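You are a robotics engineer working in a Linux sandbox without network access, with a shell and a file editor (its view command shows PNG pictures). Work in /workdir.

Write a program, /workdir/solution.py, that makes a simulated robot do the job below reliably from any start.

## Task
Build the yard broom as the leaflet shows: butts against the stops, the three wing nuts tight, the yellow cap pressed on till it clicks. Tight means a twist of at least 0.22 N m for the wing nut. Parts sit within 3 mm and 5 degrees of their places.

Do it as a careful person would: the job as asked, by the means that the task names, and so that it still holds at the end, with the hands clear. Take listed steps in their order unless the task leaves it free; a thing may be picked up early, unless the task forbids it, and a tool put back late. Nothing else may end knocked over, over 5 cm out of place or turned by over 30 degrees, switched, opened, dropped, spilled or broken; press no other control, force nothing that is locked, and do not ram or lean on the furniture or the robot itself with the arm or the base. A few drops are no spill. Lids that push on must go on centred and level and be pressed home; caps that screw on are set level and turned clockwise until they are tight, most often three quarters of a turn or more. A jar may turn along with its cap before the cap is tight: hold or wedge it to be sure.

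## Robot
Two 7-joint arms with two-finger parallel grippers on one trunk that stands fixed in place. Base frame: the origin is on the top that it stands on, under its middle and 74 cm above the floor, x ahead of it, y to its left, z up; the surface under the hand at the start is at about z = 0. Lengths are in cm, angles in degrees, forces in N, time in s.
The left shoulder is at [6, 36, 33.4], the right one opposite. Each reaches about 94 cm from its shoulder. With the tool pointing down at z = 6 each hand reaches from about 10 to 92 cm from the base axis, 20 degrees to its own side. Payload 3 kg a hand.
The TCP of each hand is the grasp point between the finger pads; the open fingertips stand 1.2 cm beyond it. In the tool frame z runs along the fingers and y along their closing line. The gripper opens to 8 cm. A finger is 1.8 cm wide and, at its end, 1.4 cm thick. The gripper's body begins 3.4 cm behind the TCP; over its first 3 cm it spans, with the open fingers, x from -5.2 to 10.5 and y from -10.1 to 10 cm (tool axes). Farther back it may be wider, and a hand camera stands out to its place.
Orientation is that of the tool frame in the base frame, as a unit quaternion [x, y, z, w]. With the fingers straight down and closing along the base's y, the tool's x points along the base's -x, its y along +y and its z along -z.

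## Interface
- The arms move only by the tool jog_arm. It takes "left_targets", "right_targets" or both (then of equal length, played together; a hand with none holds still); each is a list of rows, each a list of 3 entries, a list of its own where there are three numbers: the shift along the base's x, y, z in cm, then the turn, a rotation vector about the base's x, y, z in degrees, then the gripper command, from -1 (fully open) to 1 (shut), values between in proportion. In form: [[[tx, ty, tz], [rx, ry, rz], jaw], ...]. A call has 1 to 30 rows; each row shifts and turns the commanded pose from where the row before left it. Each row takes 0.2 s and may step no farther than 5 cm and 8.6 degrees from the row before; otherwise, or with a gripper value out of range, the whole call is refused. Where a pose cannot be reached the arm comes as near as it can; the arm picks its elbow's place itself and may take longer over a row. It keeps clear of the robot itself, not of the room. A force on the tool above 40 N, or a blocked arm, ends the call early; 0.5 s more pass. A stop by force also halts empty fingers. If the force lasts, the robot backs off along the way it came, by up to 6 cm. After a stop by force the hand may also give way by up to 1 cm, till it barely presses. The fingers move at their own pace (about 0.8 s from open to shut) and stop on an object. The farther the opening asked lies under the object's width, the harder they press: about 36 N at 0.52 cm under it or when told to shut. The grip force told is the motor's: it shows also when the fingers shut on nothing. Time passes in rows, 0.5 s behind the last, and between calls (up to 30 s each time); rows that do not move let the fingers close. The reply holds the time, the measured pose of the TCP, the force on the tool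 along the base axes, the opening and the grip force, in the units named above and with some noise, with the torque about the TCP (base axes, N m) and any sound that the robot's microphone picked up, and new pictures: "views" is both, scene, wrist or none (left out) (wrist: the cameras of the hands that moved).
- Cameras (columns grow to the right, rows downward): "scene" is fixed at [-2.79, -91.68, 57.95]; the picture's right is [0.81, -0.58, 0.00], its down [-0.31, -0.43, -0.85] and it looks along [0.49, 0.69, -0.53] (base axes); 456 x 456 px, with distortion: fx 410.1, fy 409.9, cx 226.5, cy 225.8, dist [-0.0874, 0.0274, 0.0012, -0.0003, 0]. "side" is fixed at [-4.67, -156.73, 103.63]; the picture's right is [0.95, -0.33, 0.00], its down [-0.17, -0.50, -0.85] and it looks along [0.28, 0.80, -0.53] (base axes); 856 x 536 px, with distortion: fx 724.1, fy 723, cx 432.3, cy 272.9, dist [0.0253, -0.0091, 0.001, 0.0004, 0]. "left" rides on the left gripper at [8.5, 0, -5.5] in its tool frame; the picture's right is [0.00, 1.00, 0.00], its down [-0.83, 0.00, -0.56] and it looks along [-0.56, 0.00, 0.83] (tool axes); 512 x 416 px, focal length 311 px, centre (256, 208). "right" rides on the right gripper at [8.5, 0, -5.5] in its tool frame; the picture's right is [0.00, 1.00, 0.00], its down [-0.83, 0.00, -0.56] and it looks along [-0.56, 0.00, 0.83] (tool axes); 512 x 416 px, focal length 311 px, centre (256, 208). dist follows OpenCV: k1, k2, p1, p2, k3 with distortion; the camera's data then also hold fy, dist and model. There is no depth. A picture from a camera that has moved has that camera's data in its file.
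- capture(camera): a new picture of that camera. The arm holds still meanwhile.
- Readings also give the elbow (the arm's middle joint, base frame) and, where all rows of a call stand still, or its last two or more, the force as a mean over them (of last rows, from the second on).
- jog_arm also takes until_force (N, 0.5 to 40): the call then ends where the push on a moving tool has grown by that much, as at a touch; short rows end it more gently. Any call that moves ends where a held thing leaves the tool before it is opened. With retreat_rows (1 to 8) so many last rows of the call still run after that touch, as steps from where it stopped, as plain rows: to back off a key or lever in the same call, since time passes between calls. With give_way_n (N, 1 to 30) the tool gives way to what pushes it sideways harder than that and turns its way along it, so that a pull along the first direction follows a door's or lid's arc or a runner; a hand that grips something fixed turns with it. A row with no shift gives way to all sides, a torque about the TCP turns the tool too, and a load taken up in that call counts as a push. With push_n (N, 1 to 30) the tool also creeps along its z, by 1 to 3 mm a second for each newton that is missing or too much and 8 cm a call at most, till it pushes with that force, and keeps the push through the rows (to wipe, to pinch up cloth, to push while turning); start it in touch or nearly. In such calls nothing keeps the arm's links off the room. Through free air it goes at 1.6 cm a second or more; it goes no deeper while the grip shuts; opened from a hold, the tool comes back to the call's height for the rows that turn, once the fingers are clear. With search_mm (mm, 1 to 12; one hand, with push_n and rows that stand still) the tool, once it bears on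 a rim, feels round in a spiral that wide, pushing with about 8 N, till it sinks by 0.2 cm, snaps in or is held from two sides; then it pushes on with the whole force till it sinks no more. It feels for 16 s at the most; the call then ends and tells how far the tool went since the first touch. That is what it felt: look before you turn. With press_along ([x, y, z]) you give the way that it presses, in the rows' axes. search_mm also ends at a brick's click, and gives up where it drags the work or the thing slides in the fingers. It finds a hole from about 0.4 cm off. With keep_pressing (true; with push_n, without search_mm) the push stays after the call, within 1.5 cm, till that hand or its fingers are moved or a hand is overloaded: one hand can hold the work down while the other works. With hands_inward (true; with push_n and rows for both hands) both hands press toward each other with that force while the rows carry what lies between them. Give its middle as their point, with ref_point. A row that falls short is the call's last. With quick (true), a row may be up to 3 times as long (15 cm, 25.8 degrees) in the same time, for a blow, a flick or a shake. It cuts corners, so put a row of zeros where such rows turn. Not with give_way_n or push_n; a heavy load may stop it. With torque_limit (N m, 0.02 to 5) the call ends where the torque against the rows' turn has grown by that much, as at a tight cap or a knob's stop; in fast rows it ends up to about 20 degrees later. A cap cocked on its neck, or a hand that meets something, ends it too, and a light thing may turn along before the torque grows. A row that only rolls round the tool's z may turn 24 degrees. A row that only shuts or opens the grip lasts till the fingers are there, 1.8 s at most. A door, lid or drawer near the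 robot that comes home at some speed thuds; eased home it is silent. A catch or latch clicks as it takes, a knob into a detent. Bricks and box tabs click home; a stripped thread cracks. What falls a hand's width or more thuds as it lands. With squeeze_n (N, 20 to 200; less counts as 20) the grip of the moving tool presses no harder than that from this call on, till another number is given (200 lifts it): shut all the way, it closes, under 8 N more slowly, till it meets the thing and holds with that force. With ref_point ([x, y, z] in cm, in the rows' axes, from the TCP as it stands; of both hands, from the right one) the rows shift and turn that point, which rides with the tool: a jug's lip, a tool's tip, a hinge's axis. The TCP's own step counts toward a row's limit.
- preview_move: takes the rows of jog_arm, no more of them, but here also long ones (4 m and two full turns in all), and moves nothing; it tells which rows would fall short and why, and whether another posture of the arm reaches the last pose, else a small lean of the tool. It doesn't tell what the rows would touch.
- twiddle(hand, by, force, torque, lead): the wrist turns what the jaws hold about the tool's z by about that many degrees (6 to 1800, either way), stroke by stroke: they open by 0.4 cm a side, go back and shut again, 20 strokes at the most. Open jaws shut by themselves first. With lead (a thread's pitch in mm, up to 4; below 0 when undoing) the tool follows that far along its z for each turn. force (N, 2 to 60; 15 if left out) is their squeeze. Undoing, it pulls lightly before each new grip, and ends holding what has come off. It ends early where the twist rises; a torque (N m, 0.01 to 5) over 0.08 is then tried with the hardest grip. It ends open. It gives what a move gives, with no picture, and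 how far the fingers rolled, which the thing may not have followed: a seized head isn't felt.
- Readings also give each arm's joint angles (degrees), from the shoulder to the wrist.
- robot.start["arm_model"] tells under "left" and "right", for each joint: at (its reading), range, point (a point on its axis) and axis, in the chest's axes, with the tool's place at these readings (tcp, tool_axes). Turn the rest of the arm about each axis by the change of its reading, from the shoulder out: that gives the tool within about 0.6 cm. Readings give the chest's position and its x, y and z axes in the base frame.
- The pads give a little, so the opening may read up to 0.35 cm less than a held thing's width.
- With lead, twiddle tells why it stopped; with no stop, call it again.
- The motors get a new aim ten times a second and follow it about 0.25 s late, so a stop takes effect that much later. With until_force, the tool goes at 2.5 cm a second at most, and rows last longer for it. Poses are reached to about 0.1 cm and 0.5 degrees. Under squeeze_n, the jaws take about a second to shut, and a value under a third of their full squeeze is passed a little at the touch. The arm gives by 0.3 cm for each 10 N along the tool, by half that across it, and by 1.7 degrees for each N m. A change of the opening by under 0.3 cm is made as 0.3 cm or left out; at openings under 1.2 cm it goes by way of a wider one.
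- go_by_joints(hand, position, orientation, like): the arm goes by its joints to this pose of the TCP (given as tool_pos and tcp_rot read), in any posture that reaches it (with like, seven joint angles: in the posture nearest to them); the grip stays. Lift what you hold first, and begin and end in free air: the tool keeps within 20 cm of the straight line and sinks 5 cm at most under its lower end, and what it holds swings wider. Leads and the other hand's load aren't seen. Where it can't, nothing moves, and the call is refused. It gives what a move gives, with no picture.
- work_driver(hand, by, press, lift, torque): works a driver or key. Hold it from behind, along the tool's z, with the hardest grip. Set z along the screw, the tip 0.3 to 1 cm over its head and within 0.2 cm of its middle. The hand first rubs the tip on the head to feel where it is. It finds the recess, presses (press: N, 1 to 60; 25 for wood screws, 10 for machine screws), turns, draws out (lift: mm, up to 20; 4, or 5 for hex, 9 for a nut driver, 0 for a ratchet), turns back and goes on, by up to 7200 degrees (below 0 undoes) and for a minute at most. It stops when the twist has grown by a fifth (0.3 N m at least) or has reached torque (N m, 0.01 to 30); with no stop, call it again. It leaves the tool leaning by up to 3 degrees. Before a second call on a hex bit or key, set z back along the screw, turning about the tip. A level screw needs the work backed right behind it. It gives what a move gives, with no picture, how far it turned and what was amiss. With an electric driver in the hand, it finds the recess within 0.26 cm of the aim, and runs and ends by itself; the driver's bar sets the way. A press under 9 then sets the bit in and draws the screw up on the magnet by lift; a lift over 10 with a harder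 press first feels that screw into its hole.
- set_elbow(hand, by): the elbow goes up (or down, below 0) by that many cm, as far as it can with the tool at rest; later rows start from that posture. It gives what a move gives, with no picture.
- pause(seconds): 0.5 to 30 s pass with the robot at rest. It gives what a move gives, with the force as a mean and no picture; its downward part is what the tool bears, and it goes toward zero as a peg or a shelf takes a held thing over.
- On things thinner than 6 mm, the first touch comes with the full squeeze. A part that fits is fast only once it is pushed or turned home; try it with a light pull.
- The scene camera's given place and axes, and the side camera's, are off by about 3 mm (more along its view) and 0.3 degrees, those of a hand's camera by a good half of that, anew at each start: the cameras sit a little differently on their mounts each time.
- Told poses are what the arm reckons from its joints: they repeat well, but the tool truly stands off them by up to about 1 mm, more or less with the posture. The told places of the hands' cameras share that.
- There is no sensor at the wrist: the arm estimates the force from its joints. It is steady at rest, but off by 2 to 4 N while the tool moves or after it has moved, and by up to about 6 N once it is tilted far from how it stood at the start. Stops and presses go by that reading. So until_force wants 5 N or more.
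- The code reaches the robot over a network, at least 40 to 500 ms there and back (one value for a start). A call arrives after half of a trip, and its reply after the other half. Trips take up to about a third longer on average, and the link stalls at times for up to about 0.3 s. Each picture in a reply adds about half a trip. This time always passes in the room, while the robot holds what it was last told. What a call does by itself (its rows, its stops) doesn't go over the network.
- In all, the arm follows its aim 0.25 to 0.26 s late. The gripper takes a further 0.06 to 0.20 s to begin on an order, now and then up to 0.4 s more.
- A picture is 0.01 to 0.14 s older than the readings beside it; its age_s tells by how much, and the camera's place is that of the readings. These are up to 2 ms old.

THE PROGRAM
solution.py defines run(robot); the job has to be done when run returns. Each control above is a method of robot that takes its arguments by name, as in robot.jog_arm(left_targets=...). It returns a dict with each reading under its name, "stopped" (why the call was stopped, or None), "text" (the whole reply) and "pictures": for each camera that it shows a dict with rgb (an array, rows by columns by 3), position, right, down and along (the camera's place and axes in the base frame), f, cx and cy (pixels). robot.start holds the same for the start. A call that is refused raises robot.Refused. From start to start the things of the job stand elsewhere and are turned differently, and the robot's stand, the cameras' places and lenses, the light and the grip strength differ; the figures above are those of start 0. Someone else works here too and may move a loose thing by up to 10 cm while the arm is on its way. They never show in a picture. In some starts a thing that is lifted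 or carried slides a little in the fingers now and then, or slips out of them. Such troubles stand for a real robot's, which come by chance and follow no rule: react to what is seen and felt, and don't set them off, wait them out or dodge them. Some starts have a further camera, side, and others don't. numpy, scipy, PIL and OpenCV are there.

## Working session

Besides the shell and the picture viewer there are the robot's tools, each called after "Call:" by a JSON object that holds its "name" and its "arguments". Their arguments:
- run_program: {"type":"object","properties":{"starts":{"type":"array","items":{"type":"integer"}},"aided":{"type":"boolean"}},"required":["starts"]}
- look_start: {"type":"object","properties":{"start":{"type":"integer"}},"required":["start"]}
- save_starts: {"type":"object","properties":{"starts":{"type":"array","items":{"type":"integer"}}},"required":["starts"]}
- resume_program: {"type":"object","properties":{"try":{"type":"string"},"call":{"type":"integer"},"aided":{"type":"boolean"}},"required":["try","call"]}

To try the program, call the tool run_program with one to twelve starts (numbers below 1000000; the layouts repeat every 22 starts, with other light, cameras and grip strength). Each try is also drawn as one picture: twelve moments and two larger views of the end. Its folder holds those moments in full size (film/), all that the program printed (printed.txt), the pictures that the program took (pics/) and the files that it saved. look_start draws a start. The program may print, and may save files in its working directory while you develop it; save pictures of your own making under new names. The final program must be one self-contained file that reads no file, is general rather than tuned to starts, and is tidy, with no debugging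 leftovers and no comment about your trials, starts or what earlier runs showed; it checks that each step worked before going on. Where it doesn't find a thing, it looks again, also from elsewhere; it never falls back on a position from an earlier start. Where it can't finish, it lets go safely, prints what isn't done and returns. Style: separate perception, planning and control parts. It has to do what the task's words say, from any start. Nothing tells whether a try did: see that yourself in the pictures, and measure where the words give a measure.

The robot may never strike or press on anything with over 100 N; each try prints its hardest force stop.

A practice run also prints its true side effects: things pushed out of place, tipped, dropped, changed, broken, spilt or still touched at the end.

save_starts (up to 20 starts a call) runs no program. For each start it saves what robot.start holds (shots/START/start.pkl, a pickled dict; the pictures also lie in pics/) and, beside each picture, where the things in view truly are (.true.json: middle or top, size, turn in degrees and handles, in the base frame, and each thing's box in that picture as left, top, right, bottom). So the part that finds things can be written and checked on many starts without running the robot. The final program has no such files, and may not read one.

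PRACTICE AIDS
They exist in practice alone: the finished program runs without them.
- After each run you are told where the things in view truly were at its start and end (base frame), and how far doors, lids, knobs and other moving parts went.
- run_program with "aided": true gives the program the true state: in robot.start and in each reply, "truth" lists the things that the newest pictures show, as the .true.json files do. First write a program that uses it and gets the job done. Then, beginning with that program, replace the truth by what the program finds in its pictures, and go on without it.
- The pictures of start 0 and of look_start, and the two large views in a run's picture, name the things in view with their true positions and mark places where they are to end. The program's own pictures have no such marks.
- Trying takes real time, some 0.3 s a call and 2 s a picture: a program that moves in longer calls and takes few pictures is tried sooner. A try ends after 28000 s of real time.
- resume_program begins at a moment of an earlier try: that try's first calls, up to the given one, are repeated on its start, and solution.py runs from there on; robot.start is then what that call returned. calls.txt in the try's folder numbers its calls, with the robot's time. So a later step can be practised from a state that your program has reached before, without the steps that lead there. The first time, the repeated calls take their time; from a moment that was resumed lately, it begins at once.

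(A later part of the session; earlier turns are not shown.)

Call:
{"name": "run_program", "arguments": {"starts": [46,47,48,49,50,51,52,53,54,55,56,57]}}

```text
start 46: the program ran to its end; ended at 1824 s after 1169 calls; force stops 3, the hardest at 40 N; side effects: none; picture: runs/042_start46/film.png
truly, at the start (base frame, cm): grooved broom shell middle [31.6, 27.9, 2.4], turned -100.0 degrees; broom bundle middle [15.1, -12.5, 1.2], turned -67.0 degrees; broom bundle middle [26.8, -21.0, 1.2], turned -90.0 degrees; broom bundle middle [31.6, -21.0, 1.2], turned -90.0 degrees; broom bundle middle [36.4, -21.0, 1.2], turned -90.0 degrees; broom bundle middle [41.2, -21.0, 1.2], turned -90.0 degrees; broom bundle middle [46.0, -21.0, 1.2], turned -90.0 degrees; broom bundle middle [50.7, -21.6, 1.2], turned -91.0 degrees; broom bundle middle [60.5, -16.2, 1.2], turned -85.0 degrees; broom handle middle [28.4, 13.3, 1.2], turned 179.0 degrees; handle grip middle [69.3, -12.2, 5.5], turned 17.0 degrees; clamp bar middle [55.7, 28.3, 2.2], turned 2.0 degrees; broom head cover middle [62.8, 56.3, 1.1], turned 98.0 degrees; washer middle [49.8, 39.6, 1.8], turned 92.0 degrees; washer middle [50.0, 34.6, 1.8], turned 92.0 degrees; washer middle [50.1, 29.6, 1.8], turned 92.0 degrees
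truly, at the end (base frame, cm): grooved broom shell middle [40.3, 7.0, 2.4], turned 88.0 degrees; broom bundle middle [38.4, -10.8, 1.5], turned -31.0 degrees; broom bundle middle [32.7, -10.3, 1.5], turned -39.0 degrees; broom bundle middle [35.5, -10.6, 1.5], turned -36.0 degrees; broom bundle middle [41.1, -11.0, 1.5], turned -21.0 degrees; broom bundle middle [47.1, -10.7, 1.5], turned -7.0 degrees; broom bundle middle [44.1, -10.8, 1.5], turned -12.0 degrees; broom bundle middle [50.0, -10.5, 1.5], turned 9.0 degrees; broom bundle middle [29.8, -9.9, 1.5], turned -37.0 degrees; broom handle middle [40.9, 24.7, 1.7], turned 13.0 degrees; handle grip middle [17.5, -2.5, 1.5], turned 30.0 degrees; clamp bar middle [40.3, 3.1, 2.5], turned -92.0 degrees; broom head cover middle [40.3, 7.0, 3.8], turned 88.0 degrees; washer middle [40.5, 11.2, 3.4], turned -34.0 degrees; washer middle [50.8, 2.7, 3.4], turned 177.0 degrees; washer middle [29.6, 3.5, 3.4], turned 178.0 degrees
FAILED n.py", line 2962, in guarded
    try: job.work(**kw); print('done' if not job.undone() else 'paused')
         ~~~~~~~~^^^^^^
  File "solution.py", line 2863, in work
    raise Trouble(str(trouble))
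<run_path>.Trouble: the left hand has no clear way

['1 grip to fit', '1 cap to fit', 'handle to set straight']

start 47: the program ran to its end; ended at 3368 s after 1661 calls; force stops 1, the hardest at 40 N; side effects: none; picture: runs/042_start47/film.png
truly, at the start (base frame, cm): grooved broom shell middle [26.3, 39.4, 2.4], turned -166.0 degrees; broom bundle middle [16.8, -5.7, 1.2], turned -91.0 degrees; broom bundle middle [25.8, -10.7, 1.2], turned -92.0 degrees; broom bundle middle [31.6, -11.0, 1.2], turned -90.0 degrees; broom bundle middle [36.4, -11.0, 1.2], turned -90.0 degrees; broom bundle middle [41.2, -11.0, 1.2], turned -90.0 degrees; broom bundle middle [46.0, -11.0, 1.2], turned -90.0 degrees; broom bundle middle [50.8, -11.0, 1.2], turned -90.0 degrees; broom bundle middle [56.5, -11.6, 1.2], turned -94.0 degrees; broom handle middle [27.1, 18.2, 1.2], turned 180.0 degrees; handle grip middle [63.1, -1.9, 5.5], turned -137.0 degrees; clamp bar middle [52.8, 38.0, 2.2], turned 8.0 degrees; broom head cover middle [55.4, 66.3, 1.1], turned 121.0 degrees; washer middle [45.7, 48.6, 1.8], turned 98.0 degrees; washer middle [46.4, 43.6, 1.8], turned 98.0 degrees; washer middle [47.1, 38.7, 1.8], turned 98.0 degrees
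truly, at the end (base frame, cm): grooved broom shell middle [37.1, 15.4, 2.4], turned 90.0 degrees; broom bundle middle [47.4, -1.7, 1.5], turned -52.0 degrees; broom bundle middle [44.5, -2.1, 1.5], turned -59.0 degrees; broom bundle middle [26.9, -1.8, 1.5], turned -136.0 degrees; broom bundle middle [32.8, -2.4, 1.5], turned -94.0 degrees; broom bundle middle [35.7, -2.5, 1.5], turned -84.0 degrees; broom bundle middle [29.8, -2.2, 1.5], turned -115.0 degrees; broom bundle middle [38.6, -2.5, 1.5], turned -79.0 degrees; broom bundle middle [41.5, -2.3, 1.5], turned -71.0 degrees; broom handle middle [37.0, 33.0, 1.4], turned -90.0 degrees; handle grip middle [23.5, 66.1, 1.5], turned -75.0 degrees; clamp bar middle [37.1, 11.5, 2.6], turned 91.0 degrees; broom head cover middle [37.1, 15.4, 3.9], turned 90.0 degrees; washer middle [37.0, 19.6, 3.6], turned -30.0 degrees; washer middle [47.7, 11.4, 3.4], turned -29.0 degrees; washer middle [26.6, 11.4, 3.4], turned -179.0 degrees
FAILED 63, in work
    raise Trouble(str(trouble))
<run_path>.Trouble: the left arm was held up: stopped in row 8 (left hand): the force on the tool passed its limit at 40 N (the readings are from after the stop); the commanded pose is now the measured one

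['3 wing nut to fit', '1 grip to fit', '1 cap to fit', 'wing nuts to tighten', 'handle to set straight']

start 48: the program ran to its end; ended at 2233 s after 1162 calls; force stops 1, the hardest at 96 N; side effects: pressed on the robot itself with the arm or base; picture: runs/042_start48/film.png
truly, at the start (base frame, cm): grooved broom shell middle [33.0, 30.1, 2.4], turned -90.0 degrees; broom bundle middle [14.6, -1.4, 1.2], turned -92.0 degrees; broom bundle middle [26.2, -12.0, 1.2], turned -88.0 degrees; broom bundle middle [31.6, -11.0, 1.2], turned -90.0 degrees; broom bundle middle [36.5, -13.2, 1.2], turned -90.0 degrees; broom bundle middle [41.2, -11.0, 1.2], turned -90.0 degrees; broom bundle middle [46.0, -11.0, 1.2], turned -90.0 degrees; broom bundle middle [50.8, -11.0, 1.2], turned -90.0 degrees; broom bundle middle [58.7, -5.0, 1.2], turned -91.0 degrees; broom handle middle [36.3, 17.9, 1.2], turned 177.0 degrees; handle grip middle [33.2, 46.7, 5.5], turned 71.0 degrees; clamp bar middle [54.7, 35.4, 2.2], turned -1.0 degrees; broom head cover middle [47.8, 63.7, 1.1], turned -82.0 degrees; washer middle [49.2, 47.0, 1.8], turned 89.0 degrees; washer middle [49.1, 42.0, 1.8], turned 89.0 degrees; washer middle [49.1, 37.0, 1.8], turned 89.0 degrees
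truly, at the end (base frame, cm): grooved broom shell middle [38.0, 13.2, 2.4], turned 88.0 degrees; broom bundle middle [47.7, -4.4, 1.5], turned -148.0 degrees; broom bundle middle [44.8, -4.5, 1.5], turned -147.0 degrees; broom bundle middle [27.1, -3.7, 1.5], turned 172.0 degrees; broom bundle middle [30.2, -4.1, 1.5], turned -180.0 degrees; broom bundle middle [33.1, -4.4, 1.5], turned -170.0 degrees; broom bundle middle [36.0, -4.7, 1.5], turned -153.0 degrees; broom bundle middle [38.9, -4.6, 1.5], turned -145.0 degrees; broom bundle middle [41.8, -4.7, 1.5], turned -145.0 degrees; broom handle middle [38.7, 30.9, 1.7], turned 177.0 degrees; handle grip middle [44.4, 21.5, 3.9], turned 53.0 degrees; clamp bar middle [37.9, 9.3, 2.5], turned 88.0 degrees; broom head cover middle [37.9, 13.3, 3.8], turned 88.0 degrees; washer middle [38.1, 17.4, 3.4], turned -123.0 degrees; washer middle [48.4, 8.9, 3.4], turned -32.0 degrees; washer middle [27.2, 9.8, 3.4], turned 177.0 degrees
FAILED .py", line 2962, in guarded
    try: job.work(**kw); print('done' if not job.undone() else 'paused')
         ~~~~~~~~^^^^^^
  File "solution.py", line 2863, in work
    raise Trouble(str(trouble))
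<run_path>.Trouble: the right hand has no clear way

['1 grip to fit', '1 cap to fit', 'handle to set straight']

start 49: the program ran to its end; ended at 2083 s after 1426 calls; force stops 1, the hardest at 44 N; side effects: none; picture: runs/042_start49/film.png
truly, at the start (base frame, cm): grooved broom shell middle [30.6, 25.3, 2.4], turned 1.0 degrees; broom bundle middle [14.4, -11.8, 1.2], turned -76.0 degrees; broom bundle middle [25.9, -21.0, 1.2], turned -88.0 degrees; broom bundle middle [31.6, -21.0, 1.2], turned -90.0 degrees; broom bundle middle [36.4, -21.0, 1.2], turned -90.0 degrees; broom bundle middle [41.2, -21.0, 1.2], turned -90.0 degrees; broom bundle middle [46.0, -21.0, 1.2], turned -90.0 degrees; broom bundle middle [50.8, -21.0, 1.2], turned -90.0 degrees; broom bundle middle [59.3, -21.8, 1.2], turned -96.0 degrees; broom handle middle [38.5, 6.5, 1.2], turned -180.0 degrees; handle grip middle [43.4, 24.6, 5.5], turned -104.0 degrees; clamp bar middle [57.2, 23.1, 2.2], turned 0.0 degrees; broom head cover middle [46.5, 49.2, 1.1], turned 105.0 degrees; washer middle [51.5, 34.5, 1.8], turned 90.0 degrees; washer middle [51.5, 29.5, 1.8], turned 90.0 degrees; washer middle [51.6, 24.5, 1.8], turned 90.0 degrees
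truly, at the end (base frame, cm): grooved broom shell middle [33.1, 7.1, 2.4], turned 82.0 degrees; broom bundle middle [40.9, -11.5, 1.5], turned 1.0 degrees; broom bundle middle [20.6, -8.7, 1.5], turned 162.0 degrees; broom bundle middle [23.4, -9.4, 1.5], turned 170.0 degrees; broom bundle middle [26.3, -10.1, 1.5], turned 177.0 degrees; broom bundle middle [29.2, -10.6, 1.5], turned -170.0 degrees; broom bundle middle [32.2, -10.9, 1.5], turned -156.0 degrees; broom bundle middle [38.0, -11.4, 1.5], turned 178.0 degrees; broom bundle middle [35.1, -11.2, 1.5], turned -155.0 degrees; broom handle middle [35.7, 24.6, 1.7], turned 168.0 degrees; handle grip middle [41.1, 14.7, 3.4], turned -25.0 degrees; clamp bar middle [32.6, 3.2, 2.5], turned 82.0 degrees; broom head cover middle [33.2, 7.0, 3.8], turned 82.0 degrees; washer middle [33.8, 11.3, 3.4], turned 57.0 degrees; washer middle [43.1, 1.8, 3.4], turned 170.0 degrees; washer middle [22.1, 4.7, 3.4], turned 172.0 degrees
FAILED .py", line 2962, in guarded
    try: job.work(**kw); print('done' if not job.undone() else 'paused')
         ~~~~~~~~^^^^^^
  File "solution.py", line 2863, in work
    raise Trouble(str(trouble))
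<run_path>.Trouble: the right hand has no clear way

['1 grip to fit', '1 cap to fit', 'handle to set straight']

start 50: the program ran to its end; ended at 2930 s after 1604 calls; force stops 1, the hardest at 40 N; side effects: none; picture: runs/042_start50/film.png
truly, at the start (base frame, cm): grooved broom shell middle [25.6, 5.3, 2.4], turned -89.0 degrees; broom bundle middle [17.5, -38.0, 1.2], turned -85.0 degrees; broom bundle middle [25.5, -41.5, 1.2], turned -87.0 degrees; broom bundle middle [31.6, -41.0, 1.2], turned -90.0 degrees; broom bundle middle [36.4, -41.0, 1.2], turned -90.0 degrees; broom bundle middle [41.2, -41.0, 1.2], turned -90.0 degrees; broom bundle middle [46.0, -41.0, 1.2], turned -90.0 degrees; broom bundle middle [50.8, -41.0, 1.2], turned -90.0 degrees; broom bundle middle [60.8, -34.1, 1.2], turned -88.0 degrees; broom handle middle [33.6, -12.3, 1.2], turned -179.0 degrees; handle grip middle [27.8, -18.2, 5.5], turned -27.0 degrees; clamp bar middle [56.7, 7.6, 2.2], turned -12.0 degrees; broom head cover middle [54.7, 32.1, 1.1], turned -89.0 degrees; washer middle [52.6, 15.1, 1.8], turned 78.0 degrees; washer middle [51.6, 10.3, 1.8], turned 78.0 degrees; hanging cap middle [38.1, -17.9, 1.4], turned 35.0 degrees
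truly, at the end (base frame, cm): grooved broom shell middle [35.6, 0.8, 2.4], turned -59.0 degrees; broom bundle middle [24.9, 15.5, 1.5], turned 59.0 degrees; broom bundle middle [22.5, 13.8, 1.5], turned 65.0 degrees; broom bundle middle [32.4, 20.1, 1.5], turned 25.0 degrees; broom bundle middle [17.9, 10.3, 1.5], turned 59.0 degrees; broom bundle middle [20.2, 12.2, 1.5], turned 60.0 degrees; broom bundle middle [35.0, 21.1, 1.5], turned -127.0 degrees; broom bundle middle [29.8, 18.8, 1.5], turned 32.0 degrees; broom bundle middle [27.2, 17.3, 1.5], turned 41.0 degrees; broom handle middle [44.9, -14.2, 1.7], turned 24.0 degrees; handle grip middle [40.2, 22.1, 1.5], turned 39.0 degrees; broom head cover middle [35.6, 0.8, 3.8], turned -59.0 degrees; washer middle [37.8, -2.8, 3.4], turned -44.0 degrees; washer middle [42.7, 9.6, 3.4], turned 62.0 degrees; hanging cap middle [38.1, -17.9, 1.4], turned 35.0 degrees; wing nut middle [24.6, -1.4, 4.4], turned 111.0 degrees
FAILED olution.py", line 2962, in guarded
    try: job.work(**kw); print('done' if not job.undone() else 'paused')
         ~~~~~~~~^^^^^^
  File "solution.py", line 2863, in work
    raise Trouble(str(trouble))
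<run_path>.Trouble: the grip cannot be moved

['1 grip to fit', '1 cap to fit', 'handle to set straight']

start 51: the program ran to its end; ended at 1457 s after 984 calls; force stops 0; side effects: none; picture: runs/042_start51/film.png
truly, at the start (base frame, cm): grooved broom shell middle [35.0, 16.7, 2.4], turned -179.0 degrees; broom bundle middle [18.4, -27.1, 1.2], turned -92.0 degrees; broom bundle middle [24.3, -29.0, 1.2], turned -88.0 degrees; broom bundle middle [31.6, -31.0, 1.2], turned -90.0 degrees; broom bundle middle [36.4, -31.0, 1.2], turned -90.0 degrees; broom bundle middle [41.2, -31.0, 1.2], turned -90.0 degrees; broom bundle middle [46.0, -31.0, 1.2], turned -90.0 degrees; broom bundle middle [50.8, -31.0, 1.2], turned -90.0 degrees; broom bundle middle [60.1, -34.1, 1.2], turned -85.0 degrees; broom handle middle [38.5, -3.5, 1.2], turned -180.0 degrees; handle grip middle [10.5, -11.5, 5.5], turned -150.0 degrees; clamp bar middle [55.0, 13.4, 2.2], turned -3.0 degrees; broom head cover middle [51.2, 42.5, 1.1], turned -87.0 degrees; washer middle [50.0, 25.2, 1.8], turned 87.0 degrees; washer middle [49.7, 20.2, 1.8], turned 87.0 degrees; washer middle [49.5, 15.2, 1.8], turned 87.0 degrees
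truly, at the end (base frame, cm): grooved broom shell middle [32.7, -1.1, 2.4], turned -59.0 degrees; broom bundle middle [17.5, 10.2, 1.5], turned -146.0 degrees; broom bundle middle [15.2, 8.4, 1.5], turned -147.0 degrees; broom bundle middle [29.9, 17.6, 1.5], turned 31.0 degrees; broom bundle middle [24.8, 14.9, 1.5], turned 52.0 degrees; broom bundle middle [27.3, 16.3, 1.5], turned 39.0 degrees; broom bundle middle [19.8, 11.9, 1.5], turned -150.0 degrees; broom bundle middle [22.3, 13.4, 1.5], turned -159.0 degrees; broom bundle middle [32.5, 18.8, 1.5], turned 119.0 degrees; broom handle middle [41.7, -16.4, 1.4], turned 120.0 degrees; handle grip middle [70.3, -33.9, 1.5], turned 90.0 degrees; clamp bar middle [30.7, 2.2, 2.6], turned -59.0 degrees; broom head cover middle [32.7, -1.1, 3.9], turned -59.0 degrees; washer middle [34.8, -4.7, 3.6], turned 91.0 degrees; washer middle [21.5, -3.2, 3.4], turned 92.0 degrees; washer middle [39.8, 7.7, 3.4], turned 91.0 degrees
FAILED ion.py", line 2962, in guarded
    try: job.work(**kw); print('done' if not job.undone() else 'paused')
         ~~~~~~~~^^^^^^
  File "solution.py", line 2863, in work
    raise Trouble(str(trouble))
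<run_path>.Trouble: the wing nut cannot be moved

['1 wing nut to fit', '1 grip to fit', '1 cap to fit', 'wing nuts to tighten', 'handle to set straight']

start 52: the program ran to its end; ended at 1866 s after 1041 calls; force stops 1, the hardest at 48 N; side effects: none; picture: runs/042_start52/film.png
truly, at the start (base frame, cm): grooved broom shell middle [31.3, 48.6, 2.4], turned 153.0 degrees; broom bundle middle [12.0, -2.8, 1.2], turned -99.0 degrees; broom bundle middle [19.3, -8.9, 1.2], turned -90.0 degrees; broom bundle middle [27.4, -14.1, 1.2], turned -92.0 degrees; broom bundle middle [34.5, -14.8, 1.2], turned -92.0 degrees; broom bundle middle [39.7, -11.8, 1.2], turned -90.0 degrees; broom bundle middle [46.0, -11.0, 1.2], turned -90.0 degrees; broom bundle middle [50.8, -12.1, 1.2], turned -90.0 degrees; broom bundle middle [58.3, -12.8, 1.2], turned -99.0 degrees; broom handle middle [37.6, 16.3, 1.2], turned 178.0 degrees; handle grip middle [30.7, 29.9, 5.5], turned -8.0 degrees; clamp bar middle [57.2, 35.1, 2.2], turned 1.0 degrees; broom head cover middle [65.3, 62.7, 1.1], turned -67.0 degrees; washer middle [51.4, 46.5, 1.8], turned 91.0 degrees; washer middle [51.5, 41.5, 1.8], turned 91.0 degrees; washer middle [51.5, 36.5, 1.8], turned 91.0 degrees
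truly, at the end (base frame, cm): grooved broom shell middle [38.6, 16.1, 2.4], turned 85.0 degrees; broom bundle middle [47.2, -2.1, 1.5], turned -149.0 degrees; broom bundle middle [44.2, -2.2, 1.5], turned -149.0 degrees; broom bundle middle [27.0, -0.2, 1.5], turned 150.0 degrees; broom bundle middle [29.8, -0.8, 1.5], turned 174.0 degrees; broom bundle middle [32.7, -1.3, 1.5], turned -179.0 degrees; broom bundle middle [35.5, -1.6, 1.5], turned -169.0 degrees; broom bundle middle [38.4, -2.0, 1.5], turned -158.0 degrees; broom bundle middle [41.3, -2.1, 1.5], turned -152.0 degrees; broom handle middle [40.3, 33.6, 1.7], turned 128.0 degrees; handle grip middle [25.5, 62.7, 1.5], turned 121.0 degrees; clamp bar middle [38.2, 12.1, 2.5], turned 85.0 degrees; broom head cover middle [38.6, 16.0, 3.8], turned 85.0 degrees; washer middle [27.7, 13.1, 3.4], turned 175.0 degrees; hanging cap middle [58.4, 15.5, 1.4], turned -37.0 degrees; wing nut middle [48.8, 11.2, 4.4], turned 150.0 degrees
FAILED olution.py", line 2962, in guarded
    try: job.work(**kw); print('done' if not job.undone() else 'paused')
         ~~~~~~~~^^^^^^
  File "solution.py", line 2863, in work
    raise Trouble(str(trouble))
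<run_path>.Trouble: the grip cannot be moved

['1 grip to fit', '1 cap to fit', 'handle to set straight']

start 53: the program ran to its end; ended at 1952 s after 1109 calls; force stops 1, the hardest at 40 N; side effects: none; picture: runs/042_start53/film.png
truly, at the start (base frame, cm): grooved broom shell middle [31.0, 38.9, 2.4], turned 38.0 degrees; broom bundle middle [16.5, -9.1, 1.2], turned -73.0 degrees; broom bundle middle [26.8, -11.0, 1.2], turned -90.0 degrees; broom bundle middle [31.6, -11.0, 1.2], turned -90.0 degrees; broom bundle middle [36.4, -11.0, 1.2], turned -90.0 degrees; broom bundle middle [41.2, -11.0, 1.2], turned -90.0 degrees; broom bundle middle [46.0, -11.0, 1.2], turned -90.0 degrees; broom bundle middle [50.8, -11.0, 1.2], turned -90.0 degrees; broom bundle middle [60.3, -11.8, 1.2], turned -91.0 degrees; broom handle middle [34.4, 15.9, 1.2], turned -177.0 degrees; handle grip middle [58.3, 13.7, 5.5], turned -69.0 degrees; clamp bar middle [56.0, 33.9, 2.2], turned 4.0 degrees; broom head cover middle [46.2, 69.1, 1.1], turned 101.0 degrees; washer middle [49.7, 45.0, 1.8], turned 94.0 degrees; washer middle [50.0, 40.0, 1.8], turned 94.0 degrees; washer middle [50.3, 35.0, 1.8], turned 94.0 degrees
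truly, at the end (base frame, cm): grooved broom shell middle [28.2, 20.7, 2.4], turned 130.0 degrees; broom bundle middle [47.6, 13.6, 1.5], turned -55.0 degrees; broom bundle middle [45.4, 11.7, 1.5], turned -29.0 degrees; broom bundle middle [31.8, 0.7, 1.5], turned -91.0 degrees; broom bundle middle [34.1, 2.4, 1.5], turned -59.0 degrees; broom bundle middle [38.9, 5.9, 1.5], turned -37.0 degrees; broom bundle middle [36.7, 3.9, 1.5], turned -22.0 degrees; broom bundle middle [43.3, 9.7, 1.5], turned -23.0 degrees; broom bundle middle [41.0, 7.8, 1.5], turned -139.0 degrees; broom handle middle [17.5, 34.6, 1.6], turned -52.0 degrees; handle grip middle [54.9, 52.6, 1.5], turned 107.0 degrees; clamp bar middle [30.7, 17.6, 2.6], turned 130.0 degrees; broom head cover middle [28.2, 20.6, 3.8], turned 130.0 degrees; washer middle [25.6, 23.9, 3.5], turned 8.0 degrees; washer middle [38.8, 24.4, 3.4], turned 21.0 degrees; washer middle [22.6, 10.9, 3.4], turned -146.0 degrees
FAILED ine 2962, in guarded
    try: job.work(**kw); print('done' if not job.undone() else 'paused')
         ~~~~~~~~^^^^^^
  File "solution.py", line 2863, in work
    raise Trouble(str(trouble))
<run_path>.Trouble: the broom cannot be held by its handle

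['1 grip to fit', '1 cap to fit', 'wing nuts to tighten', 'handle to set straight']

start 54: the program ran to its end; ended at 1272 s after 921 calls; force stops 0; side effects: none; picture: runs/042_start54/film.png
truly, at the start (base frame, cm): grooved broom shell middle [25.0, 13.2, 2.4], turned 35.0 degrees; broom bundle middle [21.0, -30.9, 1.2], turned -93.0 degrees; broom bundle middle [26.8, -31.0, 1.2], turned -90.0 degrees; broom bundle middle [31.6, -31.0, 1.2], turned -90.0 degrees; broom bundle middle [36.4, -31.0, 1.2], turned -90.0 degrees; broom bundle middle [41.2, -31.0, 1.2], turned -90.0 degrees; broom bundle middle [46.0, -31.0, 1.2], turned -90.0 degrees; broom bundle middle [50.8, -31.0, 1.2], turned -90.0 degrees; broom bundle middle [55.6, -31.0, 1.2], turned -90.0 degrees; broom handle middle [39.8, -4.3, 1.2], turned 179.0 degrees; handle grip middle [61.0, -29.3, 5.5], turned 21.0 degrees; clamp bar middle [47.6, 13.9, 2.2], turned 1.0 degrees; broom head cover middle [60.0, 44.3, 1.1], turned 24.0 degrees; washer middle [41.7, 25.2, 1.8], turned 91.0 degrees; washer middle [41.8, 20.2, 1.8], turned 91.0 degrees; washer middle [41.9, 15.2, 1.8], turned 91.0 degrees
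truly, at the end (base frame, cm): grooved broom shell middle [35.7, -8.3, 2.4], turned 97.0 degrees; broom bundle middle [48.3, -24.2, 1.5], turned -66.0 degrees; broom bundle middle [39.7, -25.9, 1.5], turned -79.0 degrees; broom bundle middle [36.8, -26.2, 1.5], turned -83.0 degrees; broom bundle middle [42.6, -25.3, 1.5], turned -75.0 degrees; broom bundle middle [27.6, -28.4, 1.5], turned -98.0 degrees; broom bundle middle [45.3, -24.7, 1.5], turned 13.0 degrees; broom bundle middle [30.9, -26.7, 1.5], turned -116.0 degrees; broom bundle middle [33.9, -26.7, 1.5], turned -87.0 degrees; broom handle middle [72.1, 39.9, 1.2], turned 88.0 degrees; handle grip middle [18.0, -4.6, 1.5], turned -30.0 degrees; clamp bar middle [47.6, 13.9, 2.2], turned 1.0 degrees; broom head cover middle [60.0, 44.3, 1.1], turned 24.0 degrees; washer middle [41.7, 25.2, 1.8], turned 91.0 degrees; washer middle [41.8, 20.2, 1.8], turned 91.0 degrees; washer middle [41.9, 15.2, 1.8], turned 91.0 degrees
FAILED , line 2962, in guarded
    try: job.work(**kw); print('done' if not job.undone() else 'paused')
         ~~~~~~~~^^^^^^
  File "solution.py", line 2863, in work
    raise Trouble(str(trouble))
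<run_path>.Trouble: a bundle does not lie in its groove

['1 clamp bar to fit', '1 handle to fit', '1 cover to fit', '3 washer to fit', '3 wing nut to fit', '1 grip to fit', '1 cap to fit', 'butts to bring to the stops', 'wing nuts to tighten', 'handle to set straight']

start 55: the program ran to its end; ended at 853 s after 624 calls; force stops 0; side effects: none; picture: runs/042_start55/film.png
truly, at the start (base frame, cm): grooved broom shell middle [31.4, 9.6, 2.4], turned -10.0 degrees; broom bundle middle [18.3, -32.7, 1.2], turned -83.0 degrees; broom bundle middle [25.4, -41.6, 1.2], turned -90.0 degrees; broom bundle middle [31.2, -40.9, 1.2], turned -92.0 degrees; broom bundle middle [36.4, -41.0, 1.2], turned -90.0 degrees; broom bundle middle [41.2, -41.0, 1.2], turned -90.0 degrees; broom bundle middle [46.0, -41.0, 1.2], turned -90.0 degrees; broom bundle middle [50.8, -41.0, 1.2], turned -90.0 degrees; broom bundle middle [58.1, -36.3, 1.2], turned -85.0 degrees; broom handle middle [40.7, -13.4, 1.2], turned 176.0 degrees; handle grip middle [15.8, -10.4, 5.5], turned -12.0 degrees; clamp bar middle [51.5, 7.6, 2.2], turned 4.0 degrees; broom head cover middle [66.3, 37.5, 1.1], turned 172.0 degrees; washer middle [45.2, 18.7, 1.8], turned 94.0 degrees; washer middle [45.5, 13.7, 1.8], turned 94.0 degrees; washer middle [45.8, 8.8, 1.8], turned 94.0 degrees
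truly, at the end (base frame, cm): grooved broom shell middle [30.9, -2.1, 2.4], turned -62.0 degrees; broom bundle middle [13.8, 8.7, 1.5], turned 132.0 degrees; broom bundle middle [19.0, 11.6, 1.5], turned 123.0 degrees; broom bundle middle [16.2, 10.4, 1.5], turned 128.0 degrees; broom bundle middle [26.6, 16.1, 1.5], turned 110.0 degrees; broom bundle middle [21.4, 13.1, 1.5], turned 119.0 degrees; broom bundle middle [29.1, 17.3, 1.5], turned 108.0 degrees; broom bundle middle [31.7, 18.2, 1.5], turned 104.0 degrees; broom bundle middle [23.7, 14.8, 1.5], turned 116.0 degrees; broom handle middle [53.3, 29.1, 1.2], turned 131.0 degrees; handle grip middle [39.6, 28.2, 1.5], turned -15.0 degrees; clamp bar middle [51.5, 7.6, 2.2], turned 4.0 degrees; broom head cover middle [66.3, 37.5, 1.1], turned 172.0 degrees; washer middle [45.2, 18.7, 1.8], turned 94.0 degrees; washer middle [45.5, 13.7, 1.8], turned 94.0 degrees; washer middle [45.8, 8.8, 1.8], turned 94.0 degrees
FAILED , line 2962, in guarded
    try: job.work(**kw); print('done' if not job.undone() else 'paused')
         ~~~~~~~~^^^^^^
  File "solution.py", line 2863, in work
    raise Trouble(str(trouble))
<run_path>.Trouble: a bundle does not lie in its groove

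['1 clamp bar to fit', '1 handle to fit', '1 cover to fit', '3 washer to fit', '3 wing nut to fit', '1 grip to fit', '1 cap to fit', 'butts to bring to the stops', 'wing nuts to tighten', 'handle to set straight']

start 56: the program ran to its end; ended at 2182 s after 1374 calls; force stops 0; side effects: none; picture: runs/042_start56/film.png
truly, at the start (base frame, cm): grooved broom shell middle [31.5, 6.5, 2.4], turned -19.0 degrees; broom bundle middle [19.3, -45.0, 1.2], turned -96.0 degrees; broom bundle middle [26.4, -42.3, 1.2], turned -90.0 degrees; broom bundle middle [31.6, -41.0, 1.2], turned -90.0 degrees; broom bundle middle [36.4, -41.0, 1.2], turned -90.0 degrees; broom bundle middle [41.3, -38.0, 1.2], turned -90.0 degrees; broom bundle middle [46.0, -41.0, 1.2], turned -90.0 degrees; broom bundle middle [50.8, -41.0, 1.2], turned -90.0 degrees; broom bundle middle [59.6, -35.8, 1.2], turned -90.0 degrees; broom handle middle [28.0, -11.7, 1.2], turned -175.0 degrees; handle grip middle [6.0, -15.2, 5.5], turned 62.0 degrees; clamp bar middle [55.9, 4.5, 2.2], turned 0.0 degrees; broom head cover middle [33.8, 35.4, 1.1], turned 94.0 degrees; washer middle [50.3, 16.0, 1.8], turned 90.0 degrees; washer middle [50.3, 11.0, 1.8], turned 90.0 degrees; washer middle [50.3, 6.0, 1.8], turned 90.0 degrees
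truly, at the end (base frame, cm): grooved broom shell middle [33.6, 7.3, 2.4], turned 44.0 degrees; broom bundle middle [26.1, -10.3, 1.5], turned -50.0 degrees; broom bundle middle [28.4, -12.0, 1.5], turned -37.0 degrees; broom bundle middle [16.0, 0.0, 1.5], turned -85.0 degrees; broom bundle middle [19.9, -4.3, 1.5], turned -77.0 degrees; broom bundle middle [21.8, -6.4, 1.5], turned -65.0 degrees; broom bundle middle [24.0, -8.3, 1.5], turned -56.0 degrees; broom bundle middle [17.9, -2.2, 1.5], turned -84.0 degrees; broom bundle middle [14.2, 2.3, 1.5], turned -84.0 degrees; broom handle middle [46.1, 19.7, 1.7], turned -33.0 degrees; handle grip middle [58.6, -21.4, 1.5], turned 135.0 degrees; clamp bar middle [30.8, 4.4, 2.5], turned 44.0 degrees; broom head cover middle [33.5, 7.2, 3.8], turned 44.0 degrees; washer middle [36.6, 10.1, 3.4], turned 130.0 degrees; washer middle [38.1, -3.1, 3.4], turned 134.0 degrees; washer middle [23.3, 12.1, 3.4], turned 134.0 degrees
FAILED .py", line 2962, in guarded
    try: job.work(**kw); print('done' if not job.undone() else 'paused')
         ~~~~~~~~^^^^^^
  File "solution.py", line 2863, in work
    raise Trouble(str(trouble))
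<run_path>.Trouble: the right hand has no clear way

['1 grip to fit', '1 cap to fit', 'handle to set straight']

start 57: the program ran to its end; ended at 984 s after 528 calls; force stops 0; side effects: none; picture: runs/042_start57/film.png
truly, at the start (base frame, cm): grooved broom shell middle [24.4, 34.8, 2.4], turned 174.0 degrees; broom bundle middle [16.8, -7.8, 1.2], turned -90.0 degrees; broom bundle middle [25.8, -5.1, 1.2], turned -91.0 degrees; broom bundle middle [31.2, -12.7, 1.2], turned -90.0 degrees; broom bundle middle [36.4, -11.0, 1.2], turned -90.0 degrees; broom bundle middle [41.2, -11.0, 1.2], turned -90.0 degrees; broom bundle middle [46.0, -11.0, 1.2], turned -90.0 degrees; broom bundle middle [50.8, -11.0, 1.2], turned -90.0 degrees; broom bundle middle [60.5, -7.3, 1.2], turned -90.0 degrees; broom handle middle [35.1, 16.6, 1.2], turned -177.0 degrees; handle grip middle [37.0, 36.1, 5.5], turned 148.0 degrees; clamp bar middle [57.7, 37.2, 2.2], turned 9.0 degrees; broom head cover middle [51.0, 64.7, 1.1], turned 68.0 degrees; washer middle [50.4, 47.7, 1.8], turned 99.0 degrees; washer middle [51.2, 42.8, 1.8], turned 99.0 degrees; washer middle [51.9, 37.8, 1.8], turned 99.0 degrees
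truly, at the end (base frame, cm): grooved broom shell middle [42.1, 15.3, 2.4], turned 92.0 degrees; broom bundle middle [44.3, -2.5, 1.5], turned -177.0 degrees; broom bundle middle [32.4, -2.1, 1.5], turned -104.0 degrees; broom bundle middle [35.0, -4.9, 1.5], turned -103.0 degrees; broom bundle middle [49.8, -2.1, 1.5], turned -47.0 degrees; broom bundle middle [37.6, -6.3, 1.5], turned 176.0 degrees; broom bundle middle [47.1, -2.2, 1.5], turned -54.0 degrees; broom bundle middle [52.7, -1.7, 1.5], turned -74.0 degrees; broom bundle middle [41.2, -2.7, 1.5], turned -78.0 degrees; broom handle middle [29.0, 69.1, 1.2], turned -147.0 degrees; handle grip middle [70.2, 57.9, 1.5], turned 106.0 degrees; clamp bar middle [57.7, 37.2, 2.2], turned 9.0 degrees; broom head cover middle [51.0, 64.7, 1.1], turned 68.0 degrees; washer middle [50.4, 47.7, 1.8], turned 99.0 degrees; washer middle [51.2, 42.8, 1.8], turned 99.0 degrees; washer middle [51.9, 37.8, 1.8], turned 99.0 degrees
FAILED n.py", line 2962, in guarded
    try: job.work(**kw); print('done' if not job.undone() else 'paused')
         ~~~~~~~~^^^^^^
  File "solution.py", line 2863, in work
    raise Trouble(str(trouble))
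<run_path>.Trouble: the bundle is not where it was

['1 bundle to fit', '1 clamp bar to fit', '1 handle to fit', '1 cover to fit', '3 washer to fit', '3 wing nut to fit', '1 grip to fit', '1 cap to fit', 'butts to bring to the stops', 'wing nuts to tighten', 'handle to set straight']
```

```bash
cd /workdir && for s in 46 47 48 49 50 51 52 53 54 55 56 57; do echo "== $s"; grep -n "^TROUBLE\|^END\|^ASKEW" runs/042_start$s/log.txt | cut -c1-110 | tr '\n' '|' | sed 's/TROUBLE/T/g; s/the //g' | cut -c1-1100; echo; done
```

```text
== 46
1183:ASKEW 0.4637416862172472|1331:T left arm was held up: stopped in row 24 (right hand): force on tool passed its limit |1354:T right arm was held up: stopped in row 2 (left hand): force on tool passed its limit a|1390:T right arm was held up: stopped in row 2 (left hand): force on tool passed its limit a|1447:T left hand has no clear way|1486:T left hand has no clear way|1524:T left hand has no clear way|1589:END ['1 grip to fit', '1 cap to fit', 'handle to set straight'] cpu 113 wall min 61|

== 47
877:T a wing nut is not to be found|1072:T a wing nut is not to be found|1272:T a wing nut is not to be found|1459:T a wing nut is not to be found|1649:T a wing nut is not to be found|1805:T left arm was held up: stopped in row 8 (left hand): force on tool passed its limit at|1893:END ['3 wing nut to fit', '1 grip to fit', '1 cap to fit', 'wing nuts to tighten', 'handle to set straigh|

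== 48
1000:ASKEW -1.3348484961026372|1032:ASKEW 1.2481792766366198|1064:ASKEW -1.3738037464187016|1096:ASKEW 1.130848403102334|1133:T right hand has no clear way|1164:ASKEW 0.848872255527624|1199:ASKEW -0.29273173374926387|1236:T right hand has no clear way|1267:ASKEW -0.2973089869648504|1440:T left arm was held up: stopped in row 22 (left hand): force on tool passed its limit a|1459:T left arm was held up: stopped in row 4 (left hand): arm was blocked (arm near other a|1481:T right hand has no clear way|1511:T right hand has no clear way|1541:T right hand has no clear way|1571:T right hand has no clear way|1645:END ['1 grip to fit', '1 cap to fit', 'handle to set straight'] cpu 138 wall min 80|

== 49
364:T bundle slipped out of fingers|527:T bundle slipped out of fingers|1345:ASKEW -1.0662873084436342|1385:ASKEW 0.5303562471463579|1424:ASKEW -0.3718211188731857|1665:T grip slipped out of fingers|1732:T left arm was held up: stopped in row 25 (left hand): force on tool passed its limit a|1754:T right hand has no clear way|1784:T right hand has no clear way|1814:T right hand has no clear way|1844:T right hand has no clear way|1927:END ['1 grip to fit', '1 cap to fit', 'handle to set straight'] cpu 137 wall min 77|

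== 50
312:T bundle slipped out of fingers|351:T bundle slipped out of fingers|1182:T wing nut does not lie as it did|1245:T wing nut is not where it was|1400:ASKEW 0.5263014241137114|1440:ASKEW -0.1736796496667523|1888:T right arm was held up: stopped in row 8 (right hand): force on tool passed its limit |1940:T grip cannot be moved|1963:T grip cannot be moved|1986:T grip cannot be moved|2009:T grip cannot be moved|2032:T grip cannot be moved|2087:END ['1 grip to fit', '1 cap to fit', 'handle to set straight'] cpu 289 wall min 90|

== 51
228:T cap is not where it was|1222:T wing nut does not lie as it did|1247:T wing nut cannot be moved|1270:T wing nut cannot be moved|1293:T wing nut cannot be moved|1316:T wing nut cannot be moved|1339:T wing nut cannot be moved|1397:END ['1 wing nut to fit', '1 grip to fit', '1 cap to fit', 'wing nuts to tighten', 'handle to set straigh|

== 52
205:T cap is not where it was|1027:ASKEW -0.3004724365019342|1064:T right hand has no clear way|1096:ASKEW -0.363257108843527|1316:T left arm was held up: stopped in row 20 (left hand): force on tool passed its limit a|1350:T grip cannot be moved|1374:T grip cannot be moved|1397:T grip cannot be moved|1420:T grip cannot be moved|1443:T grip cannot be moved|1497:END ['1 grip to fit', '1 cap to fit', 'handle to set straight'] cpu 161 wall min 69|

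== 53
273:T bundle slipped out of fingers|335:T bundle slipped out of fingers|465:T bundle slipped out of fingers|509:T fingers missed bundle|554:T bundle slipped out of fingers|1005:T fingers missed wing nut on its stud|1068:T cover is not where it was|1120:T fingers met something over wing nut|1421:ASKEW -3.9508660791067314|1432:T broom cannot be held by its handle|1461:ASKEW -3.960384918672503|1472:T broom cannot be held by its handle|1501:ASKEW -3.7736319802534126|1512:T broom cannot be held by its handle|1541:ASKEW -3.8443717737656016|1551:T broom cannot be held by its handle|1581:ASKEW -3.7218897194044303|1592:T broom cannot be held by its handle|1621:ASKEW -3.6710606665643297|1632:T broom cannot be held by its handle|1686:END ['1 grip to fit', '1 cap to fit', 'wing nuts to tighten', 'handle to set straight'] cpu 179 wall min |

== 54
568:T a bundle does not lie in its groove|790:T a bundle does not lie in its groove|853:T a bundle does not lie in its groove|916:T a bundle does not lie in its groove|978:T a bundle does not lie in its groove|1041:T a bundle does not lie in its groove|1104:T a bundle does not lie in its groove|1149:END ['1 clamp bar to fit', '1 handle to fit', '1 cover to fit', '3 washer to fit', '3 wing nut to fit', '|

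== 55
483:T bundle slipped out of fingers|701:T a bundle does not lie in its groove|736:T a bundle does not lie in its groove|771:T a bundle does not lie in its groove|806:T a bundle does not lie in its groove|841:T a bundle does not lie in its groove|876:T a bundle does not lie in its groove|921:END ['1 clamp bar to fit', '1 handle to fit', '1 cover to fit', '3 washer to fit', '3 wing nut to fit', '1|

== 56
1266:ASKEW -1.1457860904634174|1313:ASKEW 0.5233413223147352|1359:ASKEW -0.7275593161116092|1408:ASKEW 0.25241365999747245|1556:T left arm was held up: out of reach|1586:T right hand has no clear way|1624:T right hand has no clear way|1662:T right hand has no clear way|1700:T right hand has no clear way|1738:T right hand has no clear way|1827:END ['1 grip to fit', '1 cap to fit', 'handle to set straight'] cpu 165 wall min 77|

== 57
390:T bundle slipped out of fingers|539:T a bundle does not lie in its groove|579:T fingers met something over bundle|646:T fingers missed bundle|686:T bundle is not where it was|733:T bundle is not where it was|780:T bundle is not where it was|824:T bundle is not where it was|887:END ['1 bundle to fit', '1 clamp bar to fit', '1 handle to fit', '1 cover to fit', '3 washer to fit', '3 w|
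```

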